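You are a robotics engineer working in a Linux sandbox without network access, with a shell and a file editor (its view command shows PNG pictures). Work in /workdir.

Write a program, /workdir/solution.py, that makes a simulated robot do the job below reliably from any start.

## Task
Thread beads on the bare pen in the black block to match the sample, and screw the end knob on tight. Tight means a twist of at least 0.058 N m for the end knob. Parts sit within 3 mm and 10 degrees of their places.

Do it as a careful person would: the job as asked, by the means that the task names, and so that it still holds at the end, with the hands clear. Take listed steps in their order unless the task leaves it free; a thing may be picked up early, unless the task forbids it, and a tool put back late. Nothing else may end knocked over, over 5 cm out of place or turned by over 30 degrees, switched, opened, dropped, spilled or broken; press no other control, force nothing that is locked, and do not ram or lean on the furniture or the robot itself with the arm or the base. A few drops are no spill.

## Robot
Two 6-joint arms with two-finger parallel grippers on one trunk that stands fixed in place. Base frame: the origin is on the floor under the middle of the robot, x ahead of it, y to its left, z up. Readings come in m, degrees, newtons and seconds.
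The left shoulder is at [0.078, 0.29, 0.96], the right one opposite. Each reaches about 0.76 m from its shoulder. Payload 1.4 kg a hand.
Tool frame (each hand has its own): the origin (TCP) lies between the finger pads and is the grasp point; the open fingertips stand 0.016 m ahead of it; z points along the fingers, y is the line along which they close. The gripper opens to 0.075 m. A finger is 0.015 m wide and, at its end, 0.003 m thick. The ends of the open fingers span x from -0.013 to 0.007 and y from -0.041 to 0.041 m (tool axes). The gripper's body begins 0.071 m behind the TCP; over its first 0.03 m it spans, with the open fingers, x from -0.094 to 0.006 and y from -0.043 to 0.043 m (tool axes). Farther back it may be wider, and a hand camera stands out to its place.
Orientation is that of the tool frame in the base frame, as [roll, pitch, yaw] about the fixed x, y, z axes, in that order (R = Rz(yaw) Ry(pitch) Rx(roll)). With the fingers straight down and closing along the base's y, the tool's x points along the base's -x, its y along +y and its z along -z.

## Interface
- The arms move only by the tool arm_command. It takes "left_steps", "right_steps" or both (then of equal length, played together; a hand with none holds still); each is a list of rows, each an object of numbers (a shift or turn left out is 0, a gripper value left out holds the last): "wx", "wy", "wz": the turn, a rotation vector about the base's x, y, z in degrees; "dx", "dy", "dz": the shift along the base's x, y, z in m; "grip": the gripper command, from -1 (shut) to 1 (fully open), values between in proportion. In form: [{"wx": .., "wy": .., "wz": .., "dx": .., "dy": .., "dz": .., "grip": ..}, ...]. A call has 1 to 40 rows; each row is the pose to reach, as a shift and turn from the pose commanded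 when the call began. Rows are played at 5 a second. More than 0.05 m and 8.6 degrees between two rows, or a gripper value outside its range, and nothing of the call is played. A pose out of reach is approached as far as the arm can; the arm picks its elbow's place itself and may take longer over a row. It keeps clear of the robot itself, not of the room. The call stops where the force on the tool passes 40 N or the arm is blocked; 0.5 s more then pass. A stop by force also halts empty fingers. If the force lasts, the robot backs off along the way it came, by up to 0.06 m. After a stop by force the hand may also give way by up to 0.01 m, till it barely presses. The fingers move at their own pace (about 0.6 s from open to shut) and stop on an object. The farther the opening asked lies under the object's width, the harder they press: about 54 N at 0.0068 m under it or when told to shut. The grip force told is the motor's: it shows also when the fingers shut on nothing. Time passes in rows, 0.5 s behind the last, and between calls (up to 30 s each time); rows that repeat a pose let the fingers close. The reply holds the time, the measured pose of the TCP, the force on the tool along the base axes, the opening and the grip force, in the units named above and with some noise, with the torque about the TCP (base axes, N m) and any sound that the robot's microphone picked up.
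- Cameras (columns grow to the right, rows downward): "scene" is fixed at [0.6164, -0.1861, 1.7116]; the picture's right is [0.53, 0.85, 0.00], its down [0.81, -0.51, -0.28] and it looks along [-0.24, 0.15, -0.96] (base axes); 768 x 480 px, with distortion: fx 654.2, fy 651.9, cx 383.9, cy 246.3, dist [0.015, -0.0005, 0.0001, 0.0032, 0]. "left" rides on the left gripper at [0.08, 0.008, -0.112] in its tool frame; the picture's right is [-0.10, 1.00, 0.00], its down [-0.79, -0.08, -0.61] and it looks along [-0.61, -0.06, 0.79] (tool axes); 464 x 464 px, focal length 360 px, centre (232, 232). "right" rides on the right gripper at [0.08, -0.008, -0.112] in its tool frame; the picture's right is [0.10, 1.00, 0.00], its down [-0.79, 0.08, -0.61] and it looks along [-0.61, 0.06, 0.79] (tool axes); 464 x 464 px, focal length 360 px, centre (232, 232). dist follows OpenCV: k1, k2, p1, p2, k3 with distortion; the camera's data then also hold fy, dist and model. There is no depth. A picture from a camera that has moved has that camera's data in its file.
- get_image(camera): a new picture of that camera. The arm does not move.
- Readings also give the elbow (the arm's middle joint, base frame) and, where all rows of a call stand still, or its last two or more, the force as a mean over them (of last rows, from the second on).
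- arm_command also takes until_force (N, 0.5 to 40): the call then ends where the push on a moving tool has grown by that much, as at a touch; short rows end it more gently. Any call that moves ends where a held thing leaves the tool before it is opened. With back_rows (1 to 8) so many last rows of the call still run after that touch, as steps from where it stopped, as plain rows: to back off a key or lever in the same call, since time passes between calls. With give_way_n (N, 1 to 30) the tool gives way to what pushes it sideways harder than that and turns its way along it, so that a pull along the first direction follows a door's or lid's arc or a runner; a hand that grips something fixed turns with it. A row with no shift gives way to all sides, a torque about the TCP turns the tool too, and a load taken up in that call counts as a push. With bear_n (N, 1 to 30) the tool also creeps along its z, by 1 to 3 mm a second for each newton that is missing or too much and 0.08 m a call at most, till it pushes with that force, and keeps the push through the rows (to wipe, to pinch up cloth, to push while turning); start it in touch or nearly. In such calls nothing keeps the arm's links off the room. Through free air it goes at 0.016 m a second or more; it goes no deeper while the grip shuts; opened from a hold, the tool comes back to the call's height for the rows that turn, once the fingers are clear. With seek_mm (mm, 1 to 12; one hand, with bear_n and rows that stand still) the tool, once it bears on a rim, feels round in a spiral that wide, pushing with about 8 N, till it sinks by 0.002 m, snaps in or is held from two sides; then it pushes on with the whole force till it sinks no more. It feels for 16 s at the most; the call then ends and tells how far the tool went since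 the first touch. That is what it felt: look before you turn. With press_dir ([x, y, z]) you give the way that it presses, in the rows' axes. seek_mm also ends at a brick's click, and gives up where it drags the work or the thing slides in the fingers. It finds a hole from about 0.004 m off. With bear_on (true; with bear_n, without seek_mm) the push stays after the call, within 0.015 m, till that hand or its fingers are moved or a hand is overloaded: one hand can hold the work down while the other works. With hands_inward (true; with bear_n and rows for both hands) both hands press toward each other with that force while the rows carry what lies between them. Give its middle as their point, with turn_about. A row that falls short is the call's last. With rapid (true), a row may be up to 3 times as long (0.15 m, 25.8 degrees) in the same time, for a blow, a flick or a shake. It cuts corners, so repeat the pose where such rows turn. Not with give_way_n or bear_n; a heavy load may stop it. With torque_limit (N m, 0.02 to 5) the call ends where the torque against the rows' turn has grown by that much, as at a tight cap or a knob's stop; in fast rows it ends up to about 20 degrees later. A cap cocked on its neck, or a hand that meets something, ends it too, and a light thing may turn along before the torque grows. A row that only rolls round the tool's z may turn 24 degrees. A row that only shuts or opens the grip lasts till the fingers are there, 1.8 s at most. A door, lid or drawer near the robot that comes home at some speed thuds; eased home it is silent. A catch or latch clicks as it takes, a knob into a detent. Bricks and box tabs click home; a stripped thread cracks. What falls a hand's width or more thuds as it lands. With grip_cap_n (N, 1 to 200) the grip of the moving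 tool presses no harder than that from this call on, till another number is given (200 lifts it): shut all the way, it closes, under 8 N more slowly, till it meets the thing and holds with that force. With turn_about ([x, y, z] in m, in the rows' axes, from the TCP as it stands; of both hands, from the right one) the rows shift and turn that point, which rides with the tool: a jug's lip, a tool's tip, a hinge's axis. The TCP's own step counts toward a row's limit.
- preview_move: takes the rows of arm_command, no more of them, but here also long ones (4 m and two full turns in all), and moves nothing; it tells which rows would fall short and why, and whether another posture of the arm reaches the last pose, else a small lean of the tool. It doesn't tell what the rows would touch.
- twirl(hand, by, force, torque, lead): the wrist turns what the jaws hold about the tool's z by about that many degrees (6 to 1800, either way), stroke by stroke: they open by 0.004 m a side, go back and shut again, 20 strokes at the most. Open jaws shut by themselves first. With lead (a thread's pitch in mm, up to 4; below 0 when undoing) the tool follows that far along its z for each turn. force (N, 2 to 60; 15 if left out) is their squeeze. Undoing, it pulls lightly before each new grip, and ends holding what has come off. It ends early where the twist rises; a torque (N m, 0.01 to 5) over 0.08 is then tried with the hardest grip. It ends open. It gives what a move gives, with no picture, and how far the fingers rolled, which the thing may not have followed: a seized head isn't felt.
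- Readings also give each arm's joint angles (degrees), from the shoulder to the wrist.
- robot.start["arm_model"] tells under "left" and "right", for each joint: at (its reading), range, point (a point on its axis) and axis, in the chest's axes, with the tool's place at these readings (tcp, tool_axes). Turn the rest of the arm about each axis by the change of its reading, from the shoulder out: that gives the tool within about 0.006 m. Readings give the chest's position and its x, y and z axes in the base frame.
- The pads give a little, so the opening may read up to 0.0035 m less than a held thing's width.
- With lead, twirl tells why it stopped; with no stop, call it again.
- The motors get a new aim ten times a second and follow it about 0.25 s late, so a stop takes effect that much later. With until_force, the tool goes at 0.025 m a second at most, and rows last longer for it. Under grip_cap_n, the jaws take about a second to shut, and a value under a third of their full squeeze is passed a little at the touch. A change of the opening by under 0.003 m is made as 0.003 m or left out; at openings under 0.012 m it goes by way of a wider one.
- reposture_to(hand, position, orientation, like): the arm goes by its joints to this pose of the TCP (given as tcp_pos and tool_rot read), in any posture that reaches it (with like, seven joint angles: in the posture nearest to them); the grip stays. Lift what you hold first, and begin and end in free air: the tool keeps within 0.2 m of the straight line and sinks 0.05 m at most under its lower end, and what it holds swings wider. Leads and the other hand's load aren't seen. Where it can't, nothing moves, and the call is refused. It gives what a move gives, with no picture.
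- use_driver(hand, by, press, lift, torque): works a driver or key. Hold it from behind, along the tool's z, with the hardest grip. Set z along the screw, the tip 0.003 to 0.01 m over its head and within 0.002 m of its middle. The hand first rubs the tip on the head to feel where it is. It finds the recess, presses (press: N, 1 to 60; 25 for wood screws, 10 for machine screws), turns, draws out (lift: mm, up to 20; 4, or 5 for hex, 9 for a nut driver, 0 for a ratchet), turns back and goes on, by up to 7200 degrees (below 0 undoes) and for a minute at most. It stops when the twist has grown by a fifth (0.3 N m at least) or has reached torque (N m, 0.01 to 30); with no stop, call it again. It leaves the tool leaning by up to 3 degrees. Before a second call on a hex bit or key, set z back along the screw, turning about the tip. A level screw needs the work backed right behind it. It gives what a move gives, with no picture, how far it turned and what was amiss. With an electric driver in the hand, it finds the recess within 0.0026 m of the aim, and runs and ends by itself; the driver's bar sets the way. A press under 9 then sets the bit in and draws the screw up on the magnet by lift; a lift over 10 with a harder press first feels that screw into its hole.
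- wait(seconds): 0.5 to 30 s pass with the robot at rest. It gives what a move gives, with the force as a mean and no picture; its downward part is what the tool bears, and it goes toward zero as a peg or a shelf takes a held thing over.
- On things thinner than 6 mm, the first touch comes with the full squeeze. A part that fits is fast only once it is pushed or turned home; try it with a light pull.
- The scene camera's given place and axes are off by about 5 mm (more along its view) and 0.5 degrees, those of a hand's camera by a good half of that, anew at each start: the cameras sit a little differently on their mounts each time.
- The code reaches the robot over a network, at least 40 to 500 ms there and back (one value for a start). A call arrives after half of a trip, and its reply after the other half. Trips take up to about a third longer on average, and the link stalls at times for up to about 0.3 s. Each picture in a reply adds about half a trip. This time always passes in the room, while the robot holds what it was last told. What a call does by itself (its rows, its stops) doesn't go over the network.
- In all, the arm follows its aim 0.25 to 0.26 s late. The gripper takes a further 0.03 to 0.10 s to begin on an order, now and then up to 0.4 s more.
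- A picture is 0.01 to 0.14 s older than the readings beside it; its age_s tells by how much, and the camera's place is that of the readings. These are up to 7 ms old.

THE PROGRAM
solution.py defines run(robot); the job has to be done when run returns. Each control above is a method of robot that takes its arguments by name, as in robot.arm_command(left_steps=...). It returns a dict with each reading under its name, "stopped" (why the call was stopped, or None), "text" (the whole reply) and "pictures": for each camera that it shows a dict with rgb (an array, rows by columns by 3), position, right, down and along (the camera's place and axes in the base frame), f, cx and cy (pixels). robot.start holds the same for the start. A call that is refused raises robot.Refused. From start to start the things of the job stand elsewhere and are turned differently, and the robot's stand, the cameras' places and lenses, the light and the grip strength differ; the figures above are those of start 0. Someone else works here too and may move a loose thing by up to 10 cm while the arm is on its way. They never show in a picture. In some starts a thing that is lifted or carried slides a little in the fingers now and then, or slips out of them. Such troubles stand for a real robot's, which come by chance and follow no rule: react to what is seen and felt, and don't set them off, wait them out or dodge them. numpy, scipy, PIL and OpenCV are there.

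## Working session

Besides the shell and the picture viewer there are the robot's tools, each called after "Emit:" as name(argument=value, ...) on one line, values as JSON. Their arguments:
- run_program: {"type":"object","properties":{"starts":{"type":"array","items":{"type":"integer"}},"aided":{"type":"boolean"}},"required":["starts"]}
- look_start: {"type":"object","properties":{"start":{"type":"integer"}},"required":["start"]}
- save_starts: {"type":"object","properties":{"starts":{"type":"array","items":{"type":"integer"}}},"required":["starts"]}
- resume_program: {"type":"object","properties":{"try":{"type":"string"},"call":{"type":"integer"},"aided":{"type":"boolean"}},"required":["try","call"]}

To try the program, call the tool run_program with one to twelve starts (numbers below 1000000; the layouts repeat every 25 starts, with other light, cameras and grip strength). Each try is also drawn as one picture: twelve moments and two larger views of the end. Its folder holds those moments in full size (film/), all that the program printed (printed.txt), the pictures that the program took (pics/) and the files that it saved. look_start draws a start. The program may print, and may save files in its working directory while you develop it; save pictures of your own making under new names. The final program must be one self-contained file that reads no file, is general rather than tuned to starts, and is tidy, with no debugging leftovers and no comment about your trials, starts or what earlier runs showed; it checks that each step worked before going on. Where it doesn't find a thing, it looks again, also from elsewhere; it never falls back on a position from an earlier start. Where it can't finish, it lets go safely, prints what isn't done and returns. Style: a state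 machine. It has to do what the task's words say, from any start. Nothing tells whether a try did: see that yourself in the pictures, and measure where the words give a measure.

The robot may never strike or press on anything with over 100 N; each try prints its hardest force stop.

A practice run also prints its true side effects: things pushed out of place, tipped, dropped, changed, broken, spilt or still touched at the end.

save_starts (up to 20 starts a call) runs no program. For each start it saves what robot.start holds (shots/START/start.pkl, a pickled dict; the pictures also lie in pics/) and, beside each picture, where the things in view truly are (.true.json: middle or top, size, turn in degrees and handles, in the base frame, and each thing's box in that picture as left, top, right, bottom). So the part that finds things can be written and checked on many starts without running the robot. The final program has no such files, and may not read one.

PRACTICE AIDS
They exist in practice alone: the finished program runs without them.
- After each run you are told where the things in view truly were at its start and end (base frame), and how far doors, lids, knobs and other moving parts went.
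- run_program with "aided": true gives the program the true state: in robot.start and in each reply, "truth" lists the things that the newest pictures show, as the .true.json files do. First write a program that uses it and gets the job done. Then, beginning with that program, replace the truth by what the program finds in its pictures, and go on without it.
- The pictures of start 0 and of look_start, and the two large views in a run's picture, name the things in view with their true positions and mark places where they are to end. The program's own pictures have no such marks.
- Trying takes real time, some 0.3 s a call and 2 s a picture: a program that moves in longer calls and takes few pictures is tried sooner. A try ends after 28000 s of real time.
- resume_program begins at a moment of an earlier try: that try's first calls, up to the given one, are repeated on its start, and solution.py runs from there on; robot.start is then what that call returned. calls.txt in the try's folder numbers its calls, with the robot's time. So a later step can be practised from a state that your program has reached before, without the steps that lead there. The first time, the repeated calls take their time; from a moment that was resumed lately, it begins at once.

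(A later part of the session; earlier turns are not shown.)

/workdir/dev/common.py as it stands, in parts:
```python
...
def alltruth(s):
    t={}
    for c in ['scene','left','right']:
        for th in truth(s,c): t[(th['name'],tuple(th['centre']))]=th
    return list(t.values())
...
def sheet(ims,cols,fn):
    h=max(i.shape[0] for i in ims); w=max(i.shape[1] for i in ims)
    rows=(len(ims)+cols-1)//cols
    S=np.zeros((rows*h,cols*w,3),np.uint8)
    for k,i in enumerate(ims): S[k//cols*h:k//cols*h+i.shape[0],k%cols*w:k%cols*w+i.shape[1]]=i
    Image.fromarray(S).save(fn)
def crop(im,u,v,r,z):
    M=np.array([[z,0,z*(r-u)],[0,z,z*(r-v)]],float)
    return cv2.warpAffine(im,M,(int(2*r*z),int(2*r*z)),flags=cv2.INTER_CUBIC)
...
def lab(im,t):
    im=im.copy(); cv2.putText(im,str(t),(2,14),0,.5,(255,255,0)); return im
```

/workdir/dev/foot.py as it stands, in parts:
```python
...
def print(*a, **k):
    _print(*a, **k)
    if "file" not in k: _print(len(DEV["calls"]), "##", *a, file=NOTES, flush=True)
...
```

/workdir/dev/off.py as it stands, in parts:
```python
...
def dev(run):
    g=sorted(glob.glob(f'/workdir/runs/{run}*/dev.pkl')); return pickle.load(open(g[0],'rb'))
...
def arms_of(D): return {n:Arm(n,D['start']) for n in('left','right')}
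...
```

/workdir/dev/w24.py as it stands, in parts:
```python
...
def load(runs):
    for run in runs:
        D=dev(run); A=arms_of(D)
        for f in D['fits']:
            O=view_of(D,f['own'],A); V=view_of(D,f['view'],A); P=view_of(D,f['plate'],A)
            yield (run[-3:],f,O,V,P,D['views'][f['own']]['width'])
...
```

```bash
cd /workdir/dev; ls ../runs/034_start112; grep -h '!!' ../runs/034_start1*/printed.txt | cut -c1-150 | sed 's/!! [0-9]*//' | sort | uniq -c | sort -rn | head; cat > w34.py <<'E'
from off import *
np.set_printoptions(precision=3,suppress=True,linewidth=220)
for run in sys.argv[1:]:
    D=dev(run)
    ids=[i for i,v in enumerate(D['views']) if 'screw' in v['tag']]
    print('==',run)
    prev=None
    for i in ids[2:50]:
        T={t['name']:t for t in D['views'][i]['truth']}
        k,p,b=T['end knob'],T['bare pen'],T['pen block']
        cur=np.array([k['yaw'],p['yaw'],b['yaw']])
        d=(cur-prev+180)%360-180 if prev is not None else cur*0
        prev=cur
        c=D['views'][i]['call']
        arm=[n for n in('left','right') if n+'_steps' in D['calls'][c-2][1]][0]
        R=[D['calls'][c-j][2] for j in (5,4,3,2)]
        if i-ids[0]>24: print(i,d,' '.join('%6.2f'%r[arm+'_ft_torque'][2] for r in R),'|',R[2][arm+'_ft_torque'],R[2][arm+'_contact_force'],R[2][arm+'_tool_rot'],R[2][arm+'_grasp_force'])
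E
python w34.py 034_start112 034_start111
```

```text
calls.txt
dev.pkl
film
film.png
notes.txt
pics
printed.txt
solution.py
== 034_start112
117 [-68.  -2.   0.]   0.07   0.05   0.07   0.04 | [0.01, -0.06, 0.07] [-4.2, -1.3, -0.4] [179.7, 39.0, 149.9] 51.3
118 [-69.  -1.   0.]   0.06   0.07   0.05  -0.01 | [-0.01, -0.06, 0.05] [-4.3, -1.2, 0.2] [-179.9, 38.9, 150.1] 51.2
119 [-68.   2.   0.]   0.11   0.05   0.06   0.08 | [-0.01, -0.06, 0.06] [-2.4, -2.5, -0.1] [179.6, 39.4, 149.8] 45.2
120 [-68.   0.   0.]   0.06   0.09   0.05   0.04 | [0.01, -0.03, 0.05] [-3.2, -1.5, -0.2] [179.6, 38.9, 149.7] 46.8
121 [-68.   1.   0.]   0.07   0.08   0.11   0.07 | [-0.01, -0.09, 0.11] [1.0, -1.5, 1.0] [180.0, 39.0, 149.8] 45.8
122 [-69.  -1.   0.]   0.07   0.09   0.09   0.08 | [0.03, -0.01, 0.09] [-2.5, -2.2, 0.0] [179.8, 39.4, 149.8] 44.5
123 [-69.  -3.   0.]   0.08   0.07   0.10   0.03 | [-0.08, -0.14, 0.1] [-5.3, -1.7, 0.3] [179.9, 39.0, 149.8] 46.8
124 [-68.   4.   0.]   0.05   0.04   0.09   0.04 | [-0.04, -0.1, 0.09] [-6.2, -2.2, 0.3] [179.9, 39.5, 150.0] 46.9
125 [-52.  -1.   0.]   0.10   0.06   0.10  -0.01 | [-0.01, -0.13, 0.1] [-3.9, -1.3, 0.4] [179.7, 38.9, 150.2] 46.7
126 [-28.  -2.   0.]   0.12   0.06   0.07   0.09 | [0.06, 0.0, 0.07] [-3.5, -2.0, -0.2] [179.8, 38.9, 150.2] 45.5
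127 [-15.   0.   0.]   0.08   0.08   0.19   0.08 | [0.01, -0.11, 0.19] [-3.0, -2.0, -0.7] [179.9, 39.3, 150.0] 50.6
128 [-12.   1.  -1.]   0.11   0.11   0.16   0.06 | [0.01, -0.07, 0.16] [-2.6, -1.1, 0.4] [179.7, 38.7, 150.3] 45.9
129 [-13.   0.   0.]   0.15   0.13   0.24   0.09 | [0.0, -0.06, 0.24] [-3.0, -2.4, -0.2] [179.7, 38.9, 150.4] 44.6
130 [-8.  2.  0.]   0.15   0.07   0.23   0.09 | [0.07, -0.06, 0.23] [-3.4, -2.2, -0.2] [-180.0, 39.0, 150.7] 45.6
131 [-8.  0.  0.]   0.08   0.11   0.25   0.05 | [-0.02, -0.02, 0.25] [-3.0, -2.4, 0.1] [180.0, 39.3, 150.7] 50.9
132 [-1.  0.  0.]   0.11   0.11   0.20   0.09 | [0.01, -0.07, 0.2] [-2.1, -1.5, -0.9] [179.8, 39.0, 150.7] 50.9
133 [-5. -3.  0.]   0.13   0.07   0.16   0.00 | [0.05, -0.06, 0.16] [-3.0, -1.5, 0.3] [-179.9, 38.9, 150.7] 46.0
134 [-1.  1.  0.]   0.11   0.11   0.21   0.10 | [0.02, -0.06, 0.21] [-3.6, -2.5, 0.4] [179.6, 38.9, 150.3] 45.8
135 [-4. -1.  0.]   0.10   0.09   0.17  -0.04 | [-0.03, -0.06, 0.17] [-3.3, -2.7, 0.9] [179.5, 38.9, 150.4] 45.9
136 [-5.  5. -1.]   0.12   0.10   0.28   0.09 | [-0.03, -0.11, 0.28] [-2.8, -1.9, 0.2] [179.8, 39.2, 150.7] 50.7
137 [-2.  0.  0.]   0.10   0.10   0.31   0.10 | [0.04, -0.07, 0.31] [-2.9, -2.2, 0.3] [179.9, 39.0, 151.0] 47.7
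138 [-5. -3.  0.]   0.11   0.06   0.23   0.00 | [0.02, -0.08, 0.23] [-4.5, -1.6, 1.1] [-180.0, 39.1, 150.9] 45.8
139 [-3. -1.  0.]   0.12   0.07   0.24   0.03 | [0.03, -0.04, 0.24] [-3.7, -1.8, -0.2] [179.8, 39.1, 150.6] 46.1
140 [0. 1. 0.]   0.10   0.09   0.20   0.05 | [0.0, -0.09, 0.2] [-2.8, -1.6, 0.2] [179.8, 38.9, 150.8] 44.8
141 [-1.  0.  0.]   0.08   0.06   0.22   0.10 | [0.04, -0.04, 0.22] [-3.1, -2.2, -0.5] [180.0, 39.0, 150.9] 47.4
== 034_start111
134 [-69.   0.   0.]   0.08   0.12   0.05   0.03 | [-0.02, -0.08, 0.05] [-8.0, 2.2, -1.5] [176.8, 40.6, 109.4] 51.6
135 [-69.   0.   0.]   0.09   0.07   0.07   0.10 | [-0.03, -0.06, 0.07] [-8.4, 3.9, -0.3] [176.8, 40.6, 109.4] 46.5
136 [-67.  -1.   0.]   0.08   0.06   0.16   0.06 | [-0.02, -0.06, 0.16] [-1.4, -0.5, 0.0] [176.6, 40.6, 109.4] 45.7
137 [-69.   0.   0.]   0.04   0.03   0.13   0.07 | [-0.02, -0.01, 0.13] [4.7, -2.5, 0.9] [176.9, 40.7, 109.6] 52.1
138 [-67.   1.   0.]   0.08   0.11   0.08   0.05 | [-0.02, -0.05, 0.08] [-8.0, 1.4, -1.1] [176.6, 40.7, 109.4] 51.8
139 [-69.   0.   0.]   0.09   0.07   0.01   0.02 | [-0.04, -0.06, 0.01] [-7.6, 3.2, -0.3] [176.9, 40.7, 109.5] 52.0
140 [-66.  -1.   0.]   0.06   0.11   0.06   0.04 | [0.0, -0.04, 0.06] [-7.6, 2.4, -1.5] [176.8, 40.4, 109.6] 51.8
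141 [-69.   1.   0.]   0.07   0.08   0.06   0.07 | [-0.06, -0.05, 0.06] [-8.9, 2.3, -1.9] [176.8, 40.5, 109.6] 47.6
142 [-60.  -2.   0.]   0.08   0.09   0.10   0.07 | [-0.02, -0.06, 0.1] [-7.6, 3.0, -1.0] [176.6, 40.4, 109.7] 52.4
143 [-44.  -1.   0.]   0.10   0.09   0.12   0.07 | [0.01, 0.01, 0.12] [-7.5, 3.4, -0.4] [176.8, 40.0, 110.1] 46.2
144 [-13.   2.  -1.]   0.12   0.15   0.16   0.07 | [0.03, 0.04, 0.16] [-6.1, 2.0, 0.2] [176.8, 40.5, 110.1] 47.5
145 [-13.   0.   0.]   0.14   0.08   0.17   0.11 | [-0.08, 0.02, 0.17] [-8.9, 2.9, 0.4] [177.0, 40.5, 110.3] 47.1
146 [-67.  -2.   0.]   0.09   0.09   0.10   0.08 | [-0.05, -0.04, 0.1] [-7.2, 3.7, -1.8] [176.9, 40.2, 109.7] 45.4
147 [-20.  -2.   0.]   0.11   0.11   0.06   0.07 | [-0.02, -0.08, 0.06] [-8.1, 2.5, -1.3] [176.8, 40.1, 109.8] 52.3
148 [5. 6. 0.]   0.12   0.13   0.23   0.09 | [-0.01, -0.08, 0.23] [-5.4, 1.5, 0.6] [177.1, 40.4, 110.6] 48.0
149 [-2.  0.  0.]   0.12   0.07   0.25   0.08 | [-0.02, -0.06, 0.25] [-6.5, 1.5, -0.7] [177.1, 40.5, 110.3] 52.2
150 [-3. -2.  0.]   0.14   0.09   0.21   0.07 | [-0.03, -0.04, 0.21] [-8.0, 1.9, 0.1] [176.9, 40.7, 110.2] 47.6
151 [-1.  0.  0.]   0.19   0.16   0.20   0.09 | [0.03, -0.04, 0.2] [-7.8, 2.5, -0.6] [177.2, 40.2, 110.5] 46.0
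152 [-1.  0.  0.]   0.13   0.10   0.22   0.05 | [0.0, -0.05, 0.22] [-6.8, 2.2, 1.0] [177.2, 40.1, 110.8] 45.0
153 [-66.  -4.   0.]   0.07   0.08   0.11   0.06 | [0.09, -0.02, 0.11] [-7.7, 3.7, -1.9] [176.7, 39.8, 110.1] 52.2
154 [3. 3. 0.]   0.13   0.15   0.21   0.10 | [-0.05, -0.04, 0.21] [-8.0, 2.6, -0.4] [176.8, 40.6, 110.1] 52.3
155 [-1. -1. -1.]   0.16   0.14   0.20   0.11 | [-0.06, -0.09, 0.2] [-10.7, 3.7, 0.6] [176.8, 40.7, 110.2] 51.9
156 [-1. -1.  0.]   0.19   0.12   0.18   0.09 | [-0.03, -0.03, 0.18] [-9.4, 2.7, -0.6] [176.7, 40.5, 110.1] 51.7
157 [-2.  0. -1.]   0.15   0.15   0.18   0.07 | [-0.03, -0.02, 0.18] [-8.7, 3.1, -1.2] [177.1, 40.3, 110.2] 51.8
158 [-1. -1.  0.]   0.10   0.08   0.14   0.06 | [0.01, 0.03, 0.14] [-7.6, 2.8, 0.0] [176.8, 40.5, 109.9] 47.7
```

```bash
cd /workdir/dev; cat > w35.py <<'E'
from off import *
D=dev(sys.argv[1])
for i in range(int(sys.argv[2]),int(sys.argv[3])):
    T=[t for t in D['views'][i]['truth'] if t['centre'][2]>0.8 and 'sample' not in t['name']]
    T.sort(key=lambda t:t['centre'][2])
    print(i,' '.join('%s %d/%d/%d'%(t['name'][:4],t['yaw'],t['tilt'],round(t['centre'][2]*1e3)) for t in T))
E
python w35.py 034_start111 140 161; tail -5 ../runs/034_start111/calls.txt | cut -c1-300
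```

```text
140 bare -91/1/822 gold 101/1/824 purp -29/1/835 whit 98/1/847 pink -113/1/860 teal 113/1/876 gold -150/1/887 end  -146/1/898
141 bare -90/1/822 gold 101/1/824 purp -30/1/835 whit 97/1/847 pink -115/1/860 teal 111/1/876 gold -153/1/887 end  145/1/898
142 bare -92/1/822 gold 98/1/824 purp -33/1/835 whit 93/1/847 pink -119/1/860 teal 107/1/876 gold -158/1/887 end  85/1/898
143 bare -93/0/822 gold 97/0/824 purp -34/0/835 whit 92/0/847 pink -120/0/860 teal 105/0/876 gold -159/0/887 end  41/0/898
144 bare -91/1/822 gold 99/1/824 purp -32/1/835 whit 94/1/847 pink -119/1/860 teal 107/1/876 gold -158/1/887 end  28/1/898
145 bare -91/0/822 gold 99/0/824 purp -32/0/835 whit 94/0/847 pink -119/0/860 teal 106/0/876 gold -158/0/887 end  15/0/898
146 bare -93/1/822 gold 97/0/824 purp -34/0/835 whit 92/0/847 pink -121/0/860 teal 104/0/876 gold -161/0/887 end  -52/0/898
147 bare -95/0/822 gold 95/0/824 purp -37/0/835 whit 89/0/847 pink -124/0/860 teal 101/0/876 gold -164/0/887 end  -72/0/898
148 bare -89/0/822 gold 101/0/824 purp -31/0/835 whit 95/0/847 pink -118/0/860 teal 106/0/876 gold -158/0/887 end  -67/0/898
149 bare -89/0/822 gold 100/0/824 purp -31/0/835 whit 94/0/847 pink -118/0/860 teal 106/0/876 gold -159/0/887 end  -69/0/898
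150 bare -91/0/822 gold 99/0/824 purp -33/0/835 whit 93/0/847 pink -120/0/860 teal 104/0/876 gold -161/0/887 end  -72/0/898
151 bare -91/0/822 gold 99/0/824 purp -33/0/835 whit 93/0/847 pink -120/0/860 teal 104/0/876 gold -161/0/887 end  -73/0/898
152 bare -91/0/822 gold 99/0/824 purp -33/0/835 whit 93/0/847 pink -120/0/860 teal 104/0/876 gold -161/0/887 end  -74/0/898
153 bare -95/0/822 gold 94/0/824 purp -39/1/835 whit 86/1/847 pink -127/1/860 teal 97/1/876 gold -168/1/887 end  -140/1/898
154 bare -92/0/822 gold 97/0/824 purp -36/0/835 whit 89/0/847 pink -124/0/860 teal 100/0/876 gold -165/0/887 end  -137/0/898
155 bare -93/0/822 gold 96/0/824 purp -37/0/835 whit 89/0/847 pink -124/0/860 teal 100/0/876 gold -166/0/887 end  -138/0/898
156 bare -94/0/822 gold 96/0/824 purp -38/0/835 whit 88/0/847 pink -125/0/860 teal 99/0/876 gold -167/0/887 end  -139/0/898
157 bare -94/0/822 gold 95/0/824 purp -39/0/835 whit 87/0/847 pink -126/0/860 teal 98/0/876 gold -167/0/887 end  -141/0/898
158 bare -95/0/822 gold 94/0/824 purp -39/0/835 whit 86/0/847 pink -127/0/860 teal 97/0/876 gold -168/0/887 end  -142/0/898
159 bare -93/0/822 gold 96/0/824 purp -38/0/835 whit 88/0/847 pink -125/0/860 teal 99/0/876 gold -167/0/887 end  -141/0/898
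160 bare -99/0/822 gold 90/0/824 purp -43/0/835 whit 82/0/847 pink -131/0/860 teal 93/0/876 gold -173/0/887 end  -148/0/898
865 2732.7 s arm_command
866 2733.3 s get_image
867 2741.8 s arm_command
868 2743.6 s arm_command
869 2745.3 s arm_command
```

```bash
cd /workdir/dev; cat > w33.py <<'E'
from off import *
for run in sys.argv[1:]:
    D=dev(run)
    ids=[i for i,v in enumerate(D['views']) if 'screw' in v['tag']]
    prev=None; out=[]
    for i in ids[1:]:
        T={t['name']:t for t in D['views'][i]['truth']}
        if not all(k in T for k in('end knob','bare pen','pen block')): out.append('?'); continue
        k,p,b=T['end knob'],T['bare pen'],T['pen block']
        cur=np.array([k['yaw'],p['yaw'],b['yaw']])
        d=(cur-prev+180)%360-180 if prev is not None else cur*0
        if prev is None: b0=b
        prev=cur
        out.append('%d'%(d[1]-d[0])+('(b%d)'%d[2] if abs(d[2])>1 else ''))
    print('==',run,len(out),' '.join(out[24:]),'| block',b['yaw']-b0['yaw'],np.round((np.array(b['centre'])-b0['centre'])*1e3))
E
python w33.py 034_start112 034_start124 034_start111 034_start108 034_start114 034_start115 034_start116 034_start118 034_start122
```

```text
== 034_start112 221 66 68 70 68 69 68 66 72 51 26 15 13 13 10 8 1 2 2 3 10 2 2 2 1 1 3 1 1 0 0 2 0 2 1 2 1 1 1 1 1 1 0 1 1 1 1 2 1 1 1 1 2 1 1 1 2 0 1 1 1 2 0 0 2 1 0 0 1 1 1 2 0 1 0 2 0 2 0 0 2 0 0 0 1 1 1 0 1 1 0 0 1 0 1 0 1 2 0 0 2 1 1 1 1 0(b-2) 1 1 1 1 1 0 1 0 1 0 0 1 1 0 1 0 1 1 0 0 1 1 0 1 1 0 1 0 1 0 0 0 0 1 0 16 1 1(b-2) 0 1 1(b-2) 0 1 0 1 0 1 0 1 0 1 0 0 1 -1 2 0 0 0 0 0 2 9 16 0 1 1 0 1 0 0 1 0 1 0 1 0 1 0 -1 1 0 0 0 0 1 0 1 0 0 1(b-4) 0(b-2) | block -38.0 [-3.  5.  0.]
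== 034_start124 144 69 65 70 66 69 67 68 65 67 33 16 9 14 12 2 10 1 1 2 1 2 1 2 9(b-2) 3 1 1 2 0 0 1 1 2 1 1 2 1 2 0 2 1 1 0 2 0 2 0 1 1 1 1 1 1 1 2(b-3) 1 2 0 2 0 1 1 0 2 0 1 1 0 2 0 1 0 1 1 1 1 0 1 1 0 1 0 0 1 1 0 1 1 -1 1 1 0 1 1 0 0 1 0 1 0 1 0 1 1(b-4) 1 1 0(b-2) 1 1 1 1 0 1 1 0 1 0 0 1 0(b-5) | block -32.0 [ 0. 10.  0.]
== 034_start111 51 69 69 66 69 68 69 65 70 58 43 15 13 65 18 1 2 1 1 1 62 0 0 0 2 0 1(b-2) 1(b-7) | block -12.0 [3. 1. 0.]
== 034_start108 44 68 69 68 70 67 70 67 67 58 34 15 14 13 7 12 9(b-4) 1 2 2(b-3) 3(b-5) | block -15.0 [-5.  5.  0.]
== 034_start114 40 68 68 69 68 69 66 71 64 60 16 14(b-3) 13 12 4 2 6(b-6) | block -10.0 [-1.  2.  0.]
== 034_start115 50 68 68 68 74 66 66 69 68 65 27 14 14 13 5 8 9(b-3) 2 4 1 3 5(b-3) 1 1 2 1 2(b-11) | block -24.0 [-1.  4.  0.]
== 034_start116 48 68 70 69 69 69 69 70 68 65 19 15 15 12 6 12 8(b-3) 3 1(b-2) 5(b-2) 2 2 2 1 1(b-10) | block -19.0 [ 4. 10.  0.]
== 034_start118 41 67 68 68 68 67 69 68 68 55 30 15 14 9 12 2 2 6(b-7) | block -11.0 [1. 6. 0.]
== 034_start122 45 69 70 67 68 68 69 68 67 65 34 16 12 13 7 6 11 1 1 2 3 8(b-2) | block -5.0 [-1.  0.  0.]
```

```bash
cd /workdir/dev; cat > w36.py <<'E'
from off import *
np.set_printoptions(precision=3,suppress=True,linewidth=220)
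rows=[]
for n,s in enumerate((112,124,111,108,114,115,116,118,122)):
    D=dev('034_start%d'%s); A=arms_of(D)
    ids=[i for i,v in enumerate(D['views']) if 'screw' in v['tag']]
    prev=None; tot=0
    for i in ids[1:52]:
        T={t['name']:t for t in D['views'][i]['truth']}
        k,p,b=T['end knob'],T['bare pen'],T['pen block']
        cur=np.array([k['yaw'],p['yaw'],b['yaw']])
        if prev is None: prev=cur; continue
        d=(cur-prev+180)%360-180; prev=cur; tot+=d[1]-d[0]
        c=D['views'][i]['call']
        arm=[a for a in('left','right') if a+'_steps' in D['calls'][c-2][1]][0]
        v=[]
        for j in (5,4,3,2):
            r=D['calls'][c-j][2]
            R=Rotation.from_euler('xyz',r[arm+'_tool_rot'],degrees=True).as_matrix()
            v.append(np.r_[np.array(r[arm+'_contact_force'])@R,np.array(r[arm+'_ft_torque'])@R,r[arm+'_ft_torque'][2],r[arm+'_tool_rot'][2],r[arm+'_joint angles'][6]])
        rows.append((s,tot,d[1]-d[0],d[2],np.array(v)))
pickle.dump(rows,open('tq.pkl','wb'))
E
python w36.py; cat > w37.py <<'E'
import pickle,numpy as np
np.set_printoptions(precision=3,suppress=True,linewidth=220)
rows=pickle.load(open('tq.pkl','rb'))
X=[];Y=[]
for s in (112,124,111,108,114,115,116,118,122):
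    r=[x for x in rows if x[0]==s]
    V=np.array([x[4][2] for x in r]); V[:,7]=np.unwrap(V[:,7],period=360); tot=np.array([x[1] for x in r]); d=np.array([x[2] for x in r])
    free=np.arange(len(r))<np.argmax(d<55)-1
    V0=np.median(V[free],axis=0); 
    print(s,'sd',V[free].std(axis=0),'tot at first short',tot[np.argmax(d<55)])
    print('   ',' '.join('%d:%d'%(t,round(100*(v[6]-V0[6]))) for t,v in zip(tot[~free][:16],V[~free])))
    tight=np.arange(len(r))>=np.argmax(d<55)+4
    print('   tight mean',(V[tight]-V0).mean(axis=0),'sd',(V[tight]-V0).std(axis=0))
    X+=list(V[free]-V0)+list(V[tight]-V0); Y+=[0]*free.sum()+[1]*tight.sum()
X=np.array(X);Y=np.array(Y)
for cols in ([6],[5],[0,1,2,3,4,5],[1,6],[7],[8],[6,7],[0,1,2,3,4,5,7,8]):
    w=np.linalg.lstsq(X[:,cols],Y,rcond=None)[0]; p=X[:,cols]@w
    print(cols,w,'free sd %.2f tight %.2f sd %.2f'%(p[Y==0].std(),p[Y==1].mean(),p[Y==1].std()))
E
python w37.py
```

```text
112 sd [1.27  0.94  0.807 0.02  0.048 0.021 0.021 0.193 0.174] tot at first short 2183.0
    2132:2 2183:3 2209:0 2224:12 2237:9 2250:17 2260:16 2268:18 2269:13 2271:9 2273:14 2276:10 2286:21 2288:24 2290:16 2292:17
   tight mean [-0.138  0.018  0.165 -0.116  0.016 -0.099  0.153  0.873 -0.847] sd [0.424 0.446 0.59  0.031 0.026 0.032 0.038 0.188 0.167]
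124 sd [0.746 0.794 0.522 0.03  0.039 0.026 0.028 0.214 0.168] tot at first short 2209.0
    2176:5 2209:9 2225:8 2234:14 2248:12 2260:17 2262:17 2272:21 2273:18 2274:15 2276:16 2277:16 2279:15 2280:8 2282:10 2291:16
   tight mean [-0.72  -0.206  0.357 -0.141  0.03  -0.082  0.163  0.557 -0.429] sd [0.418 0.676 0.412 0.028 0.037 0.03  0.035 0.199 0.158]
111 sd [2.455 2.914 1.538 0.031 0.034 0.035 0.031 0.18  0.147] tot at first short 2217.0
    2174:4 2217:6 2232:10 2245:11 2310:4 2328:0 2329:17 2331:19 2332:15 2333:14 2334:16 2396:5 2396:15 2396:14 2396:12 2398:12
   tight mean [ 0.153 -0.14  -0.781 -0.088  0.013 -0.097  0.134  0.721  0.686] sd [1.137 1.313 1.061 0.039 0.041 0.052 0.057 0.332 0.27 ]
108 sd [1.12  1.335 0.786 0.031 0.032 0.026 0.03  0.191 0.215] tot at first short 2220.0
    2186:4 2220:13 2235:16 2249:14 2262:19 2269:20 2281:18 2290:20 2291:8 2293:15 2295:14 2298:17
   tight mean [ 0.367 -0.968  0.391 -0.137  0.012 -0.101  0.16   0.471 -0.329] sd [0.924 1.229 0.751 0.038 0.04  0.028 0.039 0.128 0.116]
114 sd [0.897 1.176 0.96  0.026 0.029 0.025 0.02  0.222 0.14 ] tot at first short 2202.0
    2186:11 2202:12 2216:16 2229:18 2241:19 2245:17 2247:15 2253:20
   tight mean [ 0.398 -0.094  0.727 -0.144 -0.007 -0.109  0.173  1.167  0.933] sd [0.879 0.474 1.042 0.025 0.021 0.005 0.021 0.205 0.205]
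115 sd [0.975 0.919 0.67  0.026 0.038 0.023 0.024 0.184 0.176] tot at first short 2229.0
    2202:6 2229:12 2243:9 2257:15 2270:19 2275:17 2283:15 2292:23 2294:22 2298:21 2299:22 2302:23 2307:24 2308:22 2309:25 2311:18
   tight mean [-0.266 -0.139  0.949 -0.142 -0.012 -0.129  0.201  0.946 -0.562] sd [0.456 0.709 0.722 0.041 0.025 0.031 0.036 0.268 0.243]
116 sd [0.726 0.963 0.741 0.026 0.031 0.021 0.025 0.19  0.195] tot at first short 2222.0
    2203:6 2222:14 2237:11 2252:10 2264:15 2270:16 2282:18 2290:24 2293:20 2294:16 2299:19 2301:22 2303:18 2305:21 2306:19 2307:19
   tight mean [-0.032 -0.351 -0.321 -0.169 -0.004 -0.099  0.193  0.736 -0.709] sd [0.41  0.508 0.87  0.028 0.044 0.02  0.023 0.28  0.243]
118 sd [1.324 1.226 0.903 0.028 0.031 0.031 0.022 0.233 0.145] tot at first short 2211.0
    2181:5 2211:3 2226:9 2240:8 2249:11 2261:10 2263:11 2265:10 2271:8
   tight mean [ 0.582  0.381  0.166 -0.094  0.007 -0.051  0.098  0.575  0.4  ] sd [0.676 0.378 0.869 0.028 0.085 0.024 0.011 0.083 0.187]
122 sd [0.96  1.084 0.922 0.025 0.037 0.025 0.027 0.212 0.163] tot at first short 2218.0
    2184:1 2218:8 2234:11 2246:12 2259:14 2266:17 2272:18 2283:20 2284:16 2285:15 2287:11 2290:12 2298:22
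   tight mean [-0.16   0.067  0.267 -0.098  0.008 -0.125  0.164  1.313  1.112] sd [0.721 0.971 1.15  0.033 0.033 0.023 0.035 0.136 0.169]
[6] [5.282] free sd 0.14 tight 0.86 sd 0.24
[5] [-7.3] free sd 0.19 tight 0.74 sd 0.27
[0, 1, 2, 3, 4, 5] [ 0.032  0.012 -0.021 -3.88   0.805 -3.797] free sd 0.14 tight 0.87 sd 0.23
[1, 6] [-0.021  5.28 ] free sd 0.13 tight 0.87 sd 0.24
[7] [0.905] free sd 0.19 tight 0.72 sd 0.30
[8] [-0.237] free sd 0.04 tight 0.04 sd 0.17
[6, 7] [4.08  0.271] free sd 0.12 tight 0.88 sd 0.24
[0, 1, 2, 3, 4, 5, 7, 8] [ 0.016 -0.002 -0.015 -3.182  0.596 -2.769  0.259  0.003] free sd 0.12 tight 0.89 sd 0.23
```

```bash
cd /workdir/dev; grep -E "stroke |grip|end " ../runs/034_start111/notes.txt | sed -n '98,135p' | paste - - - | cut -c1-170; python - <<'E'
import pickle,numpy as np
np.set_printoptions(precision=2,suppress=True,linewidth=220)
rows=pickle.load(open('tq.pkl','rb'))
for x in [x for x in rows if x[0]==111][32:45]: print(x[1],x[2],x[4][:,:3].ravel(),x[4][:,6])
E
tail -3 ../runs/034_start110/calls.txt; tail -12 ../runs/034_start110/notes.txt | cut -c1-200; ls -la ../runs/034_start110
```

```text
687   grip [-0.2 -0.3 -2.4] 13.2 14.5	690   end  [-0.4 -0.3 -2.4] 12.7	692 stroke 32 block 0.0
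696   grip [-0.7 -0.6 -1. ] 13.2 14.0	699   end  [ 0.6 -1.6 -1.4] 12.7	701 stroke 33 block 0.0
706   grip [-0.2 -0.2 -0.8] 13.0 10.0	709   end  [ 0.6 -1.2 -1.6] 12.5	711 stroke 34 block 0.0
715   grip [ 0.2 -1.2 -3.2] 13.2 14.2	718   end  [ 0.1 -1.4 -3.3] 12.7	720 stroke 35 block 0.0
724   grip [ 0.3 -0.7 -2.8] 13.2 11.3	727   end  [ 0.3 -1.2 -3.1] 12.7	729 stroke 36 block 0.0
733   grip [-0.  -0.9 -0.3] 13.2 11.1	736   end  [ 0.8 -1.7 -0.8] 12.7	738 stroke 37 block 0.0
745   grip [-0.1  0.5 -0.8] 13.0 10.5	748   end  [ 1.  -1.6 -0.9] 12.6	750 stroke 38 block 0.0
754   grip [-0.2  0.2  0.7] 13.0 13.3	757   end  [ 1.2 -2.2  0.2] 12.6	759 stroke 39 block 0.0
764   grip [-0.6  0.4 -2.3] 13.2 14.2	767   end  [ 0.6 -1.  -2.7] 12.6	769 stroke 40 block -1.0
773   grip [-0.2 -1.3 -0.9] 13.2 13.7	776   end  [ 0.6 -1.5 -1.5] 12.6	778 stroke 41 block 0.0
782   grip [-0.1 -0.6 -5. ] 13.299999999999999 14.7	785   end  [-0.4  0.4 -5.2] 12.7	787 stroke 42 block 0.0
791   grip [-0.1  0.1 -0.5] 13.2 13.4	794   end  [ 1.  -2.2 -1. ] 12.7	796 stroke 43 block -1.0
800   grip [-0.2  0.4 -0.3] 13.2 14.7	803   end  [ 0.9 -2.2 -0.8] 12.7	
2217.0 43.0 [ 5.51 -3.23 -4.39 -0.32 -1.11 -1.35  4.68 -5.68 -3.73  3.38 -4.35 -2.19] [0.1  0.09 0.12 0.07]
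2232.0 15.0 [ 3.42 -2.78 -3.32  4.81 -3.79 -3.77  2.89 -4.88 -3.01  3.9  -5.32 -2.49] [0.12 0.15 0.16 0.07]
2245.0 13.0 [-2.66  1.17  0.49 -3.26  1.38 -0.05  4.16 -7.12 -4.45  3.72 -5.36 -1.39] [0.14 0.08 0.17 0.11]
2310.0 65.0 [ 6.09 -3.91 -3.67  3.37 -2.41 -2.44  5.68 -5.39 -2.74  2.04 -3.38 -1.66] [0.09 0.09 0.1  0.08]
2328.0 18.0 [ 5.49 -3.23 -3.65  4.94 -3.75 -2.29  4.74 -6.64 -2.66  1.57 -3.54 -1.16] [0.11 0.11 0.06 0.07]
2329.0 1.0 [ 1.96 -1.61 -1.1  -0.3  -0.66 -0.97  2.13 -4.39 -2.82  3.7  -6.02 -2.47] [0.12 0.13 0.23 0.09]
2331.0 2.0 [ 0.4  -1.42 -1.2   4.25 -2.92 -4.16  3.24 -5.48 -2.13  3.25 -5.45 -1.51] [0.12 0.07 0.25 0.08]
2332.0 1.0 [ 5.67 -5.6  -5.44  0.58 -2.52 -1.29  3.38 -6.68 -3.41 -0.82 -1.02 -0.94] [0.14 0.09 0.21 0.07]
2333.0 1.0 [ 6.06 -4.77 -4.2   4.86 -4.06 -4.42  4.26 -6.29 -3.13  3.41 -5.34 -2.8 ] [0.19 0.16 0.2  0.09]
2334.0 1.0 [ 5.55 -5.04 -4.71  5.37 -3.67 -3.69  2.78 -5.39 -3.91  2.77 -3.53 -1.89] [0.13 0.1  0.22 0.05]
2396.0 62.0 [ 4.46 -3.97 -3.11  3.4  -2.59 -2.81  5.92 -5.81 -2.8   3.89 -5.   -0.96] [0.07 0.08 0.11 0.06]
2396.0 0.0 [ 0.62 -0.83 -1.62 -2.18  0.17  0.28  4.2  -6.44 -3.44  2.51 -3.55 -1.72] [0.13 0.15 0.21 0.1 ]
2396.0 0.0 [ 3.79 -3.04 -3.39 -0.63 -0.09 -1.7   5.04 -8.46 -5.61  2.29 -4.05 -1.31] [0.16 0.14 0.2  0.11]
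643 1845.3 s get_image
644 1851.1 s arm_command
645 1851.3 s get_image
493     land [-1.1 -1.  -3.3] [-0.2 -0.7  0. ]
494     land [-0.3 -0.8 -2.8] [ 0.5 -0.5  0. ]
495     land [-2.1 -0.4 -5.1] [-0.7  0.2  0. ]
496     land [-1.3  0.  -4.1] [-0.2  0.5  0. ]
497     land [ 0.1  0.6 -2.7] [0.8 0.9 0. ]
498     land [ 0.4  0.3 -2.4] [1.1 0.5 0. ]
499 ## pick: the fingers do not hold the gold
526 ## choose: no gold is in view and within reach
552 ## choose: no gold is in view and within reach
578 ## choose: no gold is in view and within reach
604 ## choose: no gold is in view and within reach
631 ## choose: no gold is in view and within reach
total 1316
drwxr-xr-x  4 agent agent    4096 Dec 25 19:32 .
drwxr-xr-x 82 agent agent    4096 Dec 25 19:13 ..
-rw-r--r--  1 agent agent   15252 Jan  1  1970 calls.txt
drwxr-xr-x  2 agent agent    4096 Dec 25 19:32 film
-rw-r--r--  1 agent agent 1190757 Jan  1  1970 film.png
-rw-r--r--  1 agent agent   13581 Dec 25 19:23 notes.txt
drwxr-xr-x  2 agent agent   20480 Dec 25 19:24 pics
-rw-r--r--  1 agent agent     630 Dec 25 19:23 printed.txt
-rw-r--r--  1 agent agent   82985 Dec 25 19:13 solution.py
```

```bash
cd /workdir; awk '/teal is on/{f=1} f' runs/034_start110/notes.txt | cut -c1-130 | grep -v "^[0-9]* *land" | head -60; awk '/teal is on/{f=1} f' runs/034_start110/notes.txt | cut -c1-130 | head -28; ls runs/034_start110/pics | wc -l; python - <<'E'
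import sys; sys.path.insert(0,'dev')
from common import *
for t in alltruth(10): print(t['name'],t['centre'],t['size'],t['yaw'])
E
```

```text
250 ## the teal is on the rod
250   chose [731.7 -48.3 744. ] 14.999999999999998 right 0.0 56.0 34.800000000000004
253   sight 76 gold [731.2 -46.5 744. ] 1.00 0.51 [ 4.6 -0.6]
257     touch 0.31 741.5 [-11.1, -4.5, 3.7]
258     touch 0.30 741.4 [-0.5, -1.2, 4.7]
259     touch 0.34 741.4 [-6.3, -2.2, 3.0]
260     touch 0.38 741.5 [-2.9, -0.6, 3.7]
261     touch 0.05 741.6 [0.6, 0.2, 3.4]
262   sight 77 gold [716.7 -51.8 741.8] 0.81 0.40 [-4. -4.]
269 ## pick: the fingers do not get to the part
296   chose [731.7 -47.9 744. ] 14.999999999999998 right 0.0 56.0 34.800000000000004
299   sight 88 gold [730.7 -48.6 744. ] 0.70 0.33 [-1.2 -1.4]
303     touch 0.26 741.6 [-6.8, -3.3, 3.8]
304     touch 0.58 742.0 [2.0, 0.4, 3.1]
305     touch 0.32 741.6 [2.7, 1.8, 4.6]
306     touch 0.51 742.1 [0.2, -0.1, 5.1]
307     touch 0.36 741.9 [-8.1, -3.0, 4.3]
308     touch 0.24 741.7 [-8.7, -3.0, 4.2]
309   sight 89 gold [713.8 -52.8 742. ] 0.89 0.45 [ 0.8 -4.8]
316 ## pick: the fingers do not get to the part
343   chose [732.1 -48.2 744. ] 14.999999999999998 right 0.0 56.0 34.800000000000004
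346   sight 100 gold [729.  -47.4 744. ] 1.00 0.43 [ 3.6 -4.3]
351     touch 0.44 741.9 [0.0, 0.4, 2.6]
352     touch 0.72 742.2 [-5.8, -3.2, 3.7]
353     touch 0.51 741.9 [-8.9, -3.4, 4.4]
354     touch 0.17 741.6 [6.3, 1.3, 3.8]
355   sight 101 gold [717.6 -51.9 741.8] 0.83 0.49 [-3.8 -3. ]
363 ## pick: the fingers do not hold the gold
390   chose [732.6 -43.1 744. ] 14.999999999999998 right 0.0 56.0 34.800000000000004
393   sight 112 gold [733.6 -43.2 744. ] 1.00 0.48 [-0.7  1.2]
397     touch 0.82 742.1 [2.3, 0.9, 2.1]
398     touch 0.76 741.8 [-4.9, -0.9, 4.4]
399     touch -0.39 741.4 [-2.0, -0.4, 4.4]
400   sight 113 gold [719.5 -47.  741.6] 0.91 0.55 [ 0.5 -4.5]
407 ## pick: the fingers do not get to the part
434   chose [732.3 -43.3 744. ] 14.999999999999998 right 0.0 56.0 34.800000000000004
437   sight 124 gold [731.9 -43.3 744. ] 1.00 0.46 [ 0.2 -0.5]
442     touch 0.29 741.6 [-7.6, -2.0, 2.9]
443     touch 0.59 742.2 [-8.7, -3.5, 3.4]
444     touch 1.29 742.3 [-8.3, -2.9, 3.9]
445     touch 1.60 742.5 [2.7, 1.7, 2.3]
446     touch -0.84 742.2 [-9.9, -3.7, 5.7]
447   sight 125 gold [720.9 -46.2 742.4] 0.86 0.53 [ 0.2 -3.3]
455 ## pick: the fingers do not hold the gold
482   chose [732.  -35.7 744. ] 14.999999999999998 right 0.0 56.0 34.800000000000004
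485   sight 136 gold [733.  -34.5 744. ] 1.00 0.31 [2.5 1.4]
489     touch 0.25 742.3 [2.9, 1.4, 3.2]
490     touch 0.07 742.0 [0.4, -0.3, 3.3]
491   sight 137 gold [714.6 -40.8 742.3] 0.86 0.46 [-2.9 -4.3]
499 ## pick: the fingers do not hold the gold
526 ## choose: no gold is in view and within reach
552 ## choose: no gold is in view and within reach
578 ## choose: no gold is in view and within reach
604 ## choose: no gold is in view and within reach
631 ## choose: no gold is in view and within reach
250 ## the teal is on the rod
250   chose [731.7 -48.3 744. ] 14.999999999999998 right 0.0 56.0 34.800000000000004
253   sight 76 gold [731.2 -46.5 744. ] 1.00 0.51 [ 4.6 -0.6]
254     land [-2.   0.1 -6.2] [-0.5  0.7  0. ]
255     land [-0.6  0.5  1.5] [-1.   0.4  0. ]
256     land [ 0.4 -0.1 -1.7] [0.8 0.1 0. ]
257     touch 0.31 741.5 [-11.1, -4.5, 3.7]
258     touch 0.30 741.4 [-0.5, -1.2, 4.7]
259     touch 0.34 741.4 [-6.3, -2.2, 3.0]
260     touch 0.38 741.5 [-2.9, -0.6, 3.7]
261     touch 0.05 741.6 [0.6, 0.2, 3.4]
262   sight 77 gold [716.7 -51.8 741.8] 0.81 0.40 [-4. -4.]
263     land [-0.6 -2.7 -5.5] [ 1.  -2.1  0. ]
264     land [-2.2 -0.8 -4.5] [-1.  -0.3  0. ]
265     land [-0.5  0.7 -3.8] [0.6 1.1 0. ]
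266     land [-1.1 -0.4 -3.5] [-0.1 -0.   0. ]
267     land [ 0.1 -0.1 -3. ] [0.9 0.2 0. ]
268     land [-0.7 -0.9 -2.7] [ 0.1 -0.6  0. ]
269     land [-0.4 -0.3 -3.5] [0.7 0.  0. ]
269 ## pick: the fingers do not get to the part
296   chose [731.7 -47.9 744. ] 14.999999999999998 right 0.0 56.0 34.800000000000004
299   sight 88 gold [730.7 -48.6 744. ] 0.70 0.33 [-1.2 -1.4]
300     land [ 0.2 -2.4 -3.7] [ 1.1 -2.1  0. ]
301     land [ 0.2 -1.2 -1.3] [ 0.5 -1.   0. ]
302     land [ 1.  -0.4  0.6] [ 0.8 -0.5  0. ]
303     touch 0.26 741.6 [-6.8, -3.3, 3.8]
304     touch 0.58 742.0 [2.0, 0.4, 3.1]
305     touch 0.32 741.6 [2.7, 1.8, 4.6]
390
gold spacer bead [0.733, -0.039, 0.744] [0.014, 0.014, 0.008] -95.0
purple round bead [0.38, 0.067, 0.747] [0.017, 0.017, 0.014] 104.0
white faceted bead [0.482, 0.04, 0.745] [0.018, 0.018, 0.01] -123.0
pink melon bead [0.469, -0.022, 0.748] [0.022, 0.022, 0.017] -44.0
teal round bead [0.371, -0.079, 0.747] [0.017, 0.017, 0.014] 6.0
gold spacer bead [0.661, 0.0, 0.744] [0.014, 0.014, 0.008] -124.0
end knob [0.416, -0.056, 0.748] [0.014, 0.014, 0.015] -157.0
pin board [0.529, -0.12, 0.747] [0.04, 0.2, 0.015] -90.0
pin board [0.529, 0.14, 0.747] [0.04, 0.2, 0.015] -90.0
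blue faceted bead [0.555, -0.12, 0.755] [0.018, 0.018, 0.01] -90.0
bare pen [0.561, 0.01, 0.822] [0.013, 0.013, 0.152] -90.0
pen block [0.561, 0.01, 0.764] [0.07, 0.07, 0.048] -90.0
yellow round bead [0.607, 0.14, 0.757] [0.017, 0.017, 0.014] -90.0
sample stand [0.605, 0.252, 0.823] [0.07, 0.07, 0.167] -51.0
sliding lid [0.516, 0.412, 0.749] [0.188, 0.126, 0.019] 0.0
```

```bash
cd /workdir/dev; python - <<'E'
from common import *
for s in range(25):
    T=alltruth(s); d=[]
    for t in T:
        if ('bead' in t['name'] or 'knob' in t['name']) and not t['name'].startswith(('blue','yellow')):
            c=np.array(t['centre']); d.append((round(1e3*min(np.hypot(c[0]-.06,c[1]-y) for y in(.3,-.3))),t['name'][:4],round(c[2]*1e3)))
    d.sort(); pen=[t['centre'] for t in T if t['name']=='bare pen']
    print(s,len(d),d[-2:],d[0],pen)
E
```

```text
0 7 [(458, 'gold', 744), (635, 'gold', 744)] (288, 'pink', 748) [[0.511, 0.01, 0.822]]
1 7 [(603, 'pink', 748), (671, 'end ', 748)] (327, 'purp', 747) [[0.511, -0.04, 0.822]]
2 7 [(457, 'end ', 748), (580, 'gold', 744)] (244, 'pink', 748) [[0.461, -0.04, 0.822]]
3 7 [(539, 'end ', 748), (551, 'gold', 744)] (443, 'teal', 747) [[0.531, 0.121, 0.822]]
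4 7 [(397, 'pink', 748), (559, 'end ', 748)] (302, 'purp', 747) [[0.461, 0.06, 0.822]]
5 7 [(546, 'teal', 747), (574, 'whit', 745)] (256, 'gold', 744) [[0.461, 0.06, 0.822]]
6 7 [(423, 'gold', 744), (562, 'gold', 744)] (315, 'teal', 747) [[0.511, 0.06, 0.822]]
7 7 [(482, 'pink', 748), (650, 'gold', 744)] (322, 'end ', 748) [[0.511, -0.04, 0.822]]
8 7 [(316, 'pink', 748), (442, 'gold', 744)] (190, 'teal', 747) [[0.439, -0.284, 0.822]]
9 7 [(509, 'gold', 744), (658, 'pink', 748)] (353, 'teal', 747) [[0.561, 0.06, 0.822]]
10 7 [(672, 'gold', 744), (722, 'gold', 744)] (382, 'teal', 747) [[0.561, 0.01, 0.822]]
11 7 [(663, 'pink', 748), (668, 'gold', 744)] (340, 'purp', 747) [[0.561, 0.01, 0.822]]
12 7 [(440, 'pink', 748), (533, 'gold', 744)] (178, 'gold', 744) [[0.439, -0.284, 0.822]]
13 7 [(594, 'pink', 748), (595, 'gold', 744)] (358, 'end ', 748) [[0.511, -0.04, 0.822]]
14 7 [(465, 'end ', 748), (625, 'whit', 745)] (319, 'gold', 744) [[0.461, 0.01, 0.822]]
15 7 [(491, 'purp', 747), (520, 'end ', 748)] (189, 'gold', 744) [[0.439, -0.284, 0.822]]
16 7 [(470, 'pink', 748), (554, 'gold', 744)] (224, 'whit', 745) [[0.439, -0.284, 0.822]]
17 7 [(584, 'purp', 747), (635, 'gold', 744)] (410, 'pink', 748) [[0.561, 0.06, 0.822]]
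18 7 [(385, 'teal', 747), (386, 'whit', 745)] (254, 'purp', 747) [[0.461, 0.01, 0.822]]
19 7 [(525, 'gold', 744), (568, 'purp', 747)] (296, 'end ', 748) [[0.411, 0.06, 0.822]]
20 8 [(520, 'end ', 748), (563, 'wood', 761)] (299, 'teal', 747) [[0.461, 0.06, 0.822]]
21 7 [(391, 'pink', 748), (501, 'whit', 745)] (210, 'gold', 744) [[0.411, -0.04, 0.822]]
22 7 [(562, 'teal', 747), (633, 'whit', 745)] (240, 'end ', 748) [[0.461, 0.01, 0.822]]
23 7 [(585, 'gold', 744), (697, 'end ', 748)] (409, 'pink', 748) [[0.561, 0.11, 0.822]]
24 7 [(367, 'gold', 744), (380, 'whit', 745)] (191, 'pink', 748) [[0.439, -0.284, 0.822]]
```

```bash
cd /workdir/dev; ls ../runs/034_start110/pics | sed -n '150,160p'; python - <<'E'
from common import *
import glob
F=sorted(glob.glob('../runs/034_start110/pics/*.png')); print(len(F),F[:4])
calls=[253,262,346,355,437,447,485,491]
ims=[]
for c in calls:
    f=[x for x in F if int(x.split('/')[-1].split('_')[0])==c]
    if not f: print('no',c); continue
    im=np.array(Image.open(f[0]).convert('RGB')); ims.append(lab(crop(im,232,190,110,2),c))
sheet(ims,4,'a.png')
E
```

```text
276_right.png
277_left.json
277_left.png
286_right.json
286_right.png
287_left.json
287_left.png
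292_left.json
292_left.png
295_right.json
295_right.png
195 ['../runs/034_start110/pics/000_left.png', '../runs/034_start110/pics/000_right.png', '../runs/034_start110/pics/000_scene.png', '../runs/034_start110/pics/004_left.png']
no 253
no 262
no 346
no 447
no 491
```

```bash
cd /workdir/dev; grep get_image ../runs/034_start110/calls.txt | awk '$1>245 && $1<500{printf "%s ",$1}'; echo; ls ../runs/034_start110/pics | grep png | awk -F_ '$1>245 && $1<500{printf "%s ",$0}'
```

```text
250 253 262 277 279 281 283 285 288 290 292 294 296 299 309 324 326 328 330 332 335 337 339 341 343 346 355 371 373 375 377 379 382 384 386 388 390 393 400 415 417 419 421 423 426 428 430 432 434 437 447 463 465 467 469 471 474 476 478 480 482 485 491 
248_right.png 249_left.png 254_left.png 259_right.png 265_right.png 274_left.png 276_right.png 277_left.png 286_right.png 287_left.png 292_left.png 295_right.png 305_right.png 321_left.png 323_left.png 325_left.png 327_left.png 330_left.png 333_right.png 335_right.png 337_right.png 339_right.png 341_right.png 345_right.png 355_right.png 371_left.png 373_left.png 375_left.png 377_left.png 380_left.png 383_right.png 385_right.png 387_right.png 389_right.png 391_right.png 394_right.png 404_right.png 421_left.png 423_left.png 425_left.png 427_left.png 429_left.png 432_right.png 434_right.png 437_right.png 439_right.png 441_right.png 444_right.png 451_right.png 467_left.png 469_left.png 471_left.png 473_left.png 475_left.png 478_right.png 481_right.png 483_right.png 485_right.png 487_right.png 490_right.png 
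```

```bash
cd /workdir/dev; python - <<'E'
from common import *
import glob
F=sorted(glob.glob('../runs/034_start110/pics/*.png'))[3:]
C=[int(l.split()[0]) for l in open('../runs/034_start110/calls.txt') if 'get_image' in l]
print(len(F),len(C))
M=dict(zip(C,F))
ims=[]
for c in [253,262,346,355,437,447,485,491]:
    im=np.array(Image.open(M[c]).convert('RGB')); ims.append(lab(crop(im,232,190,110,2),c))
sheet(ims,4,'a.png')
E
```

```text
192 192
```

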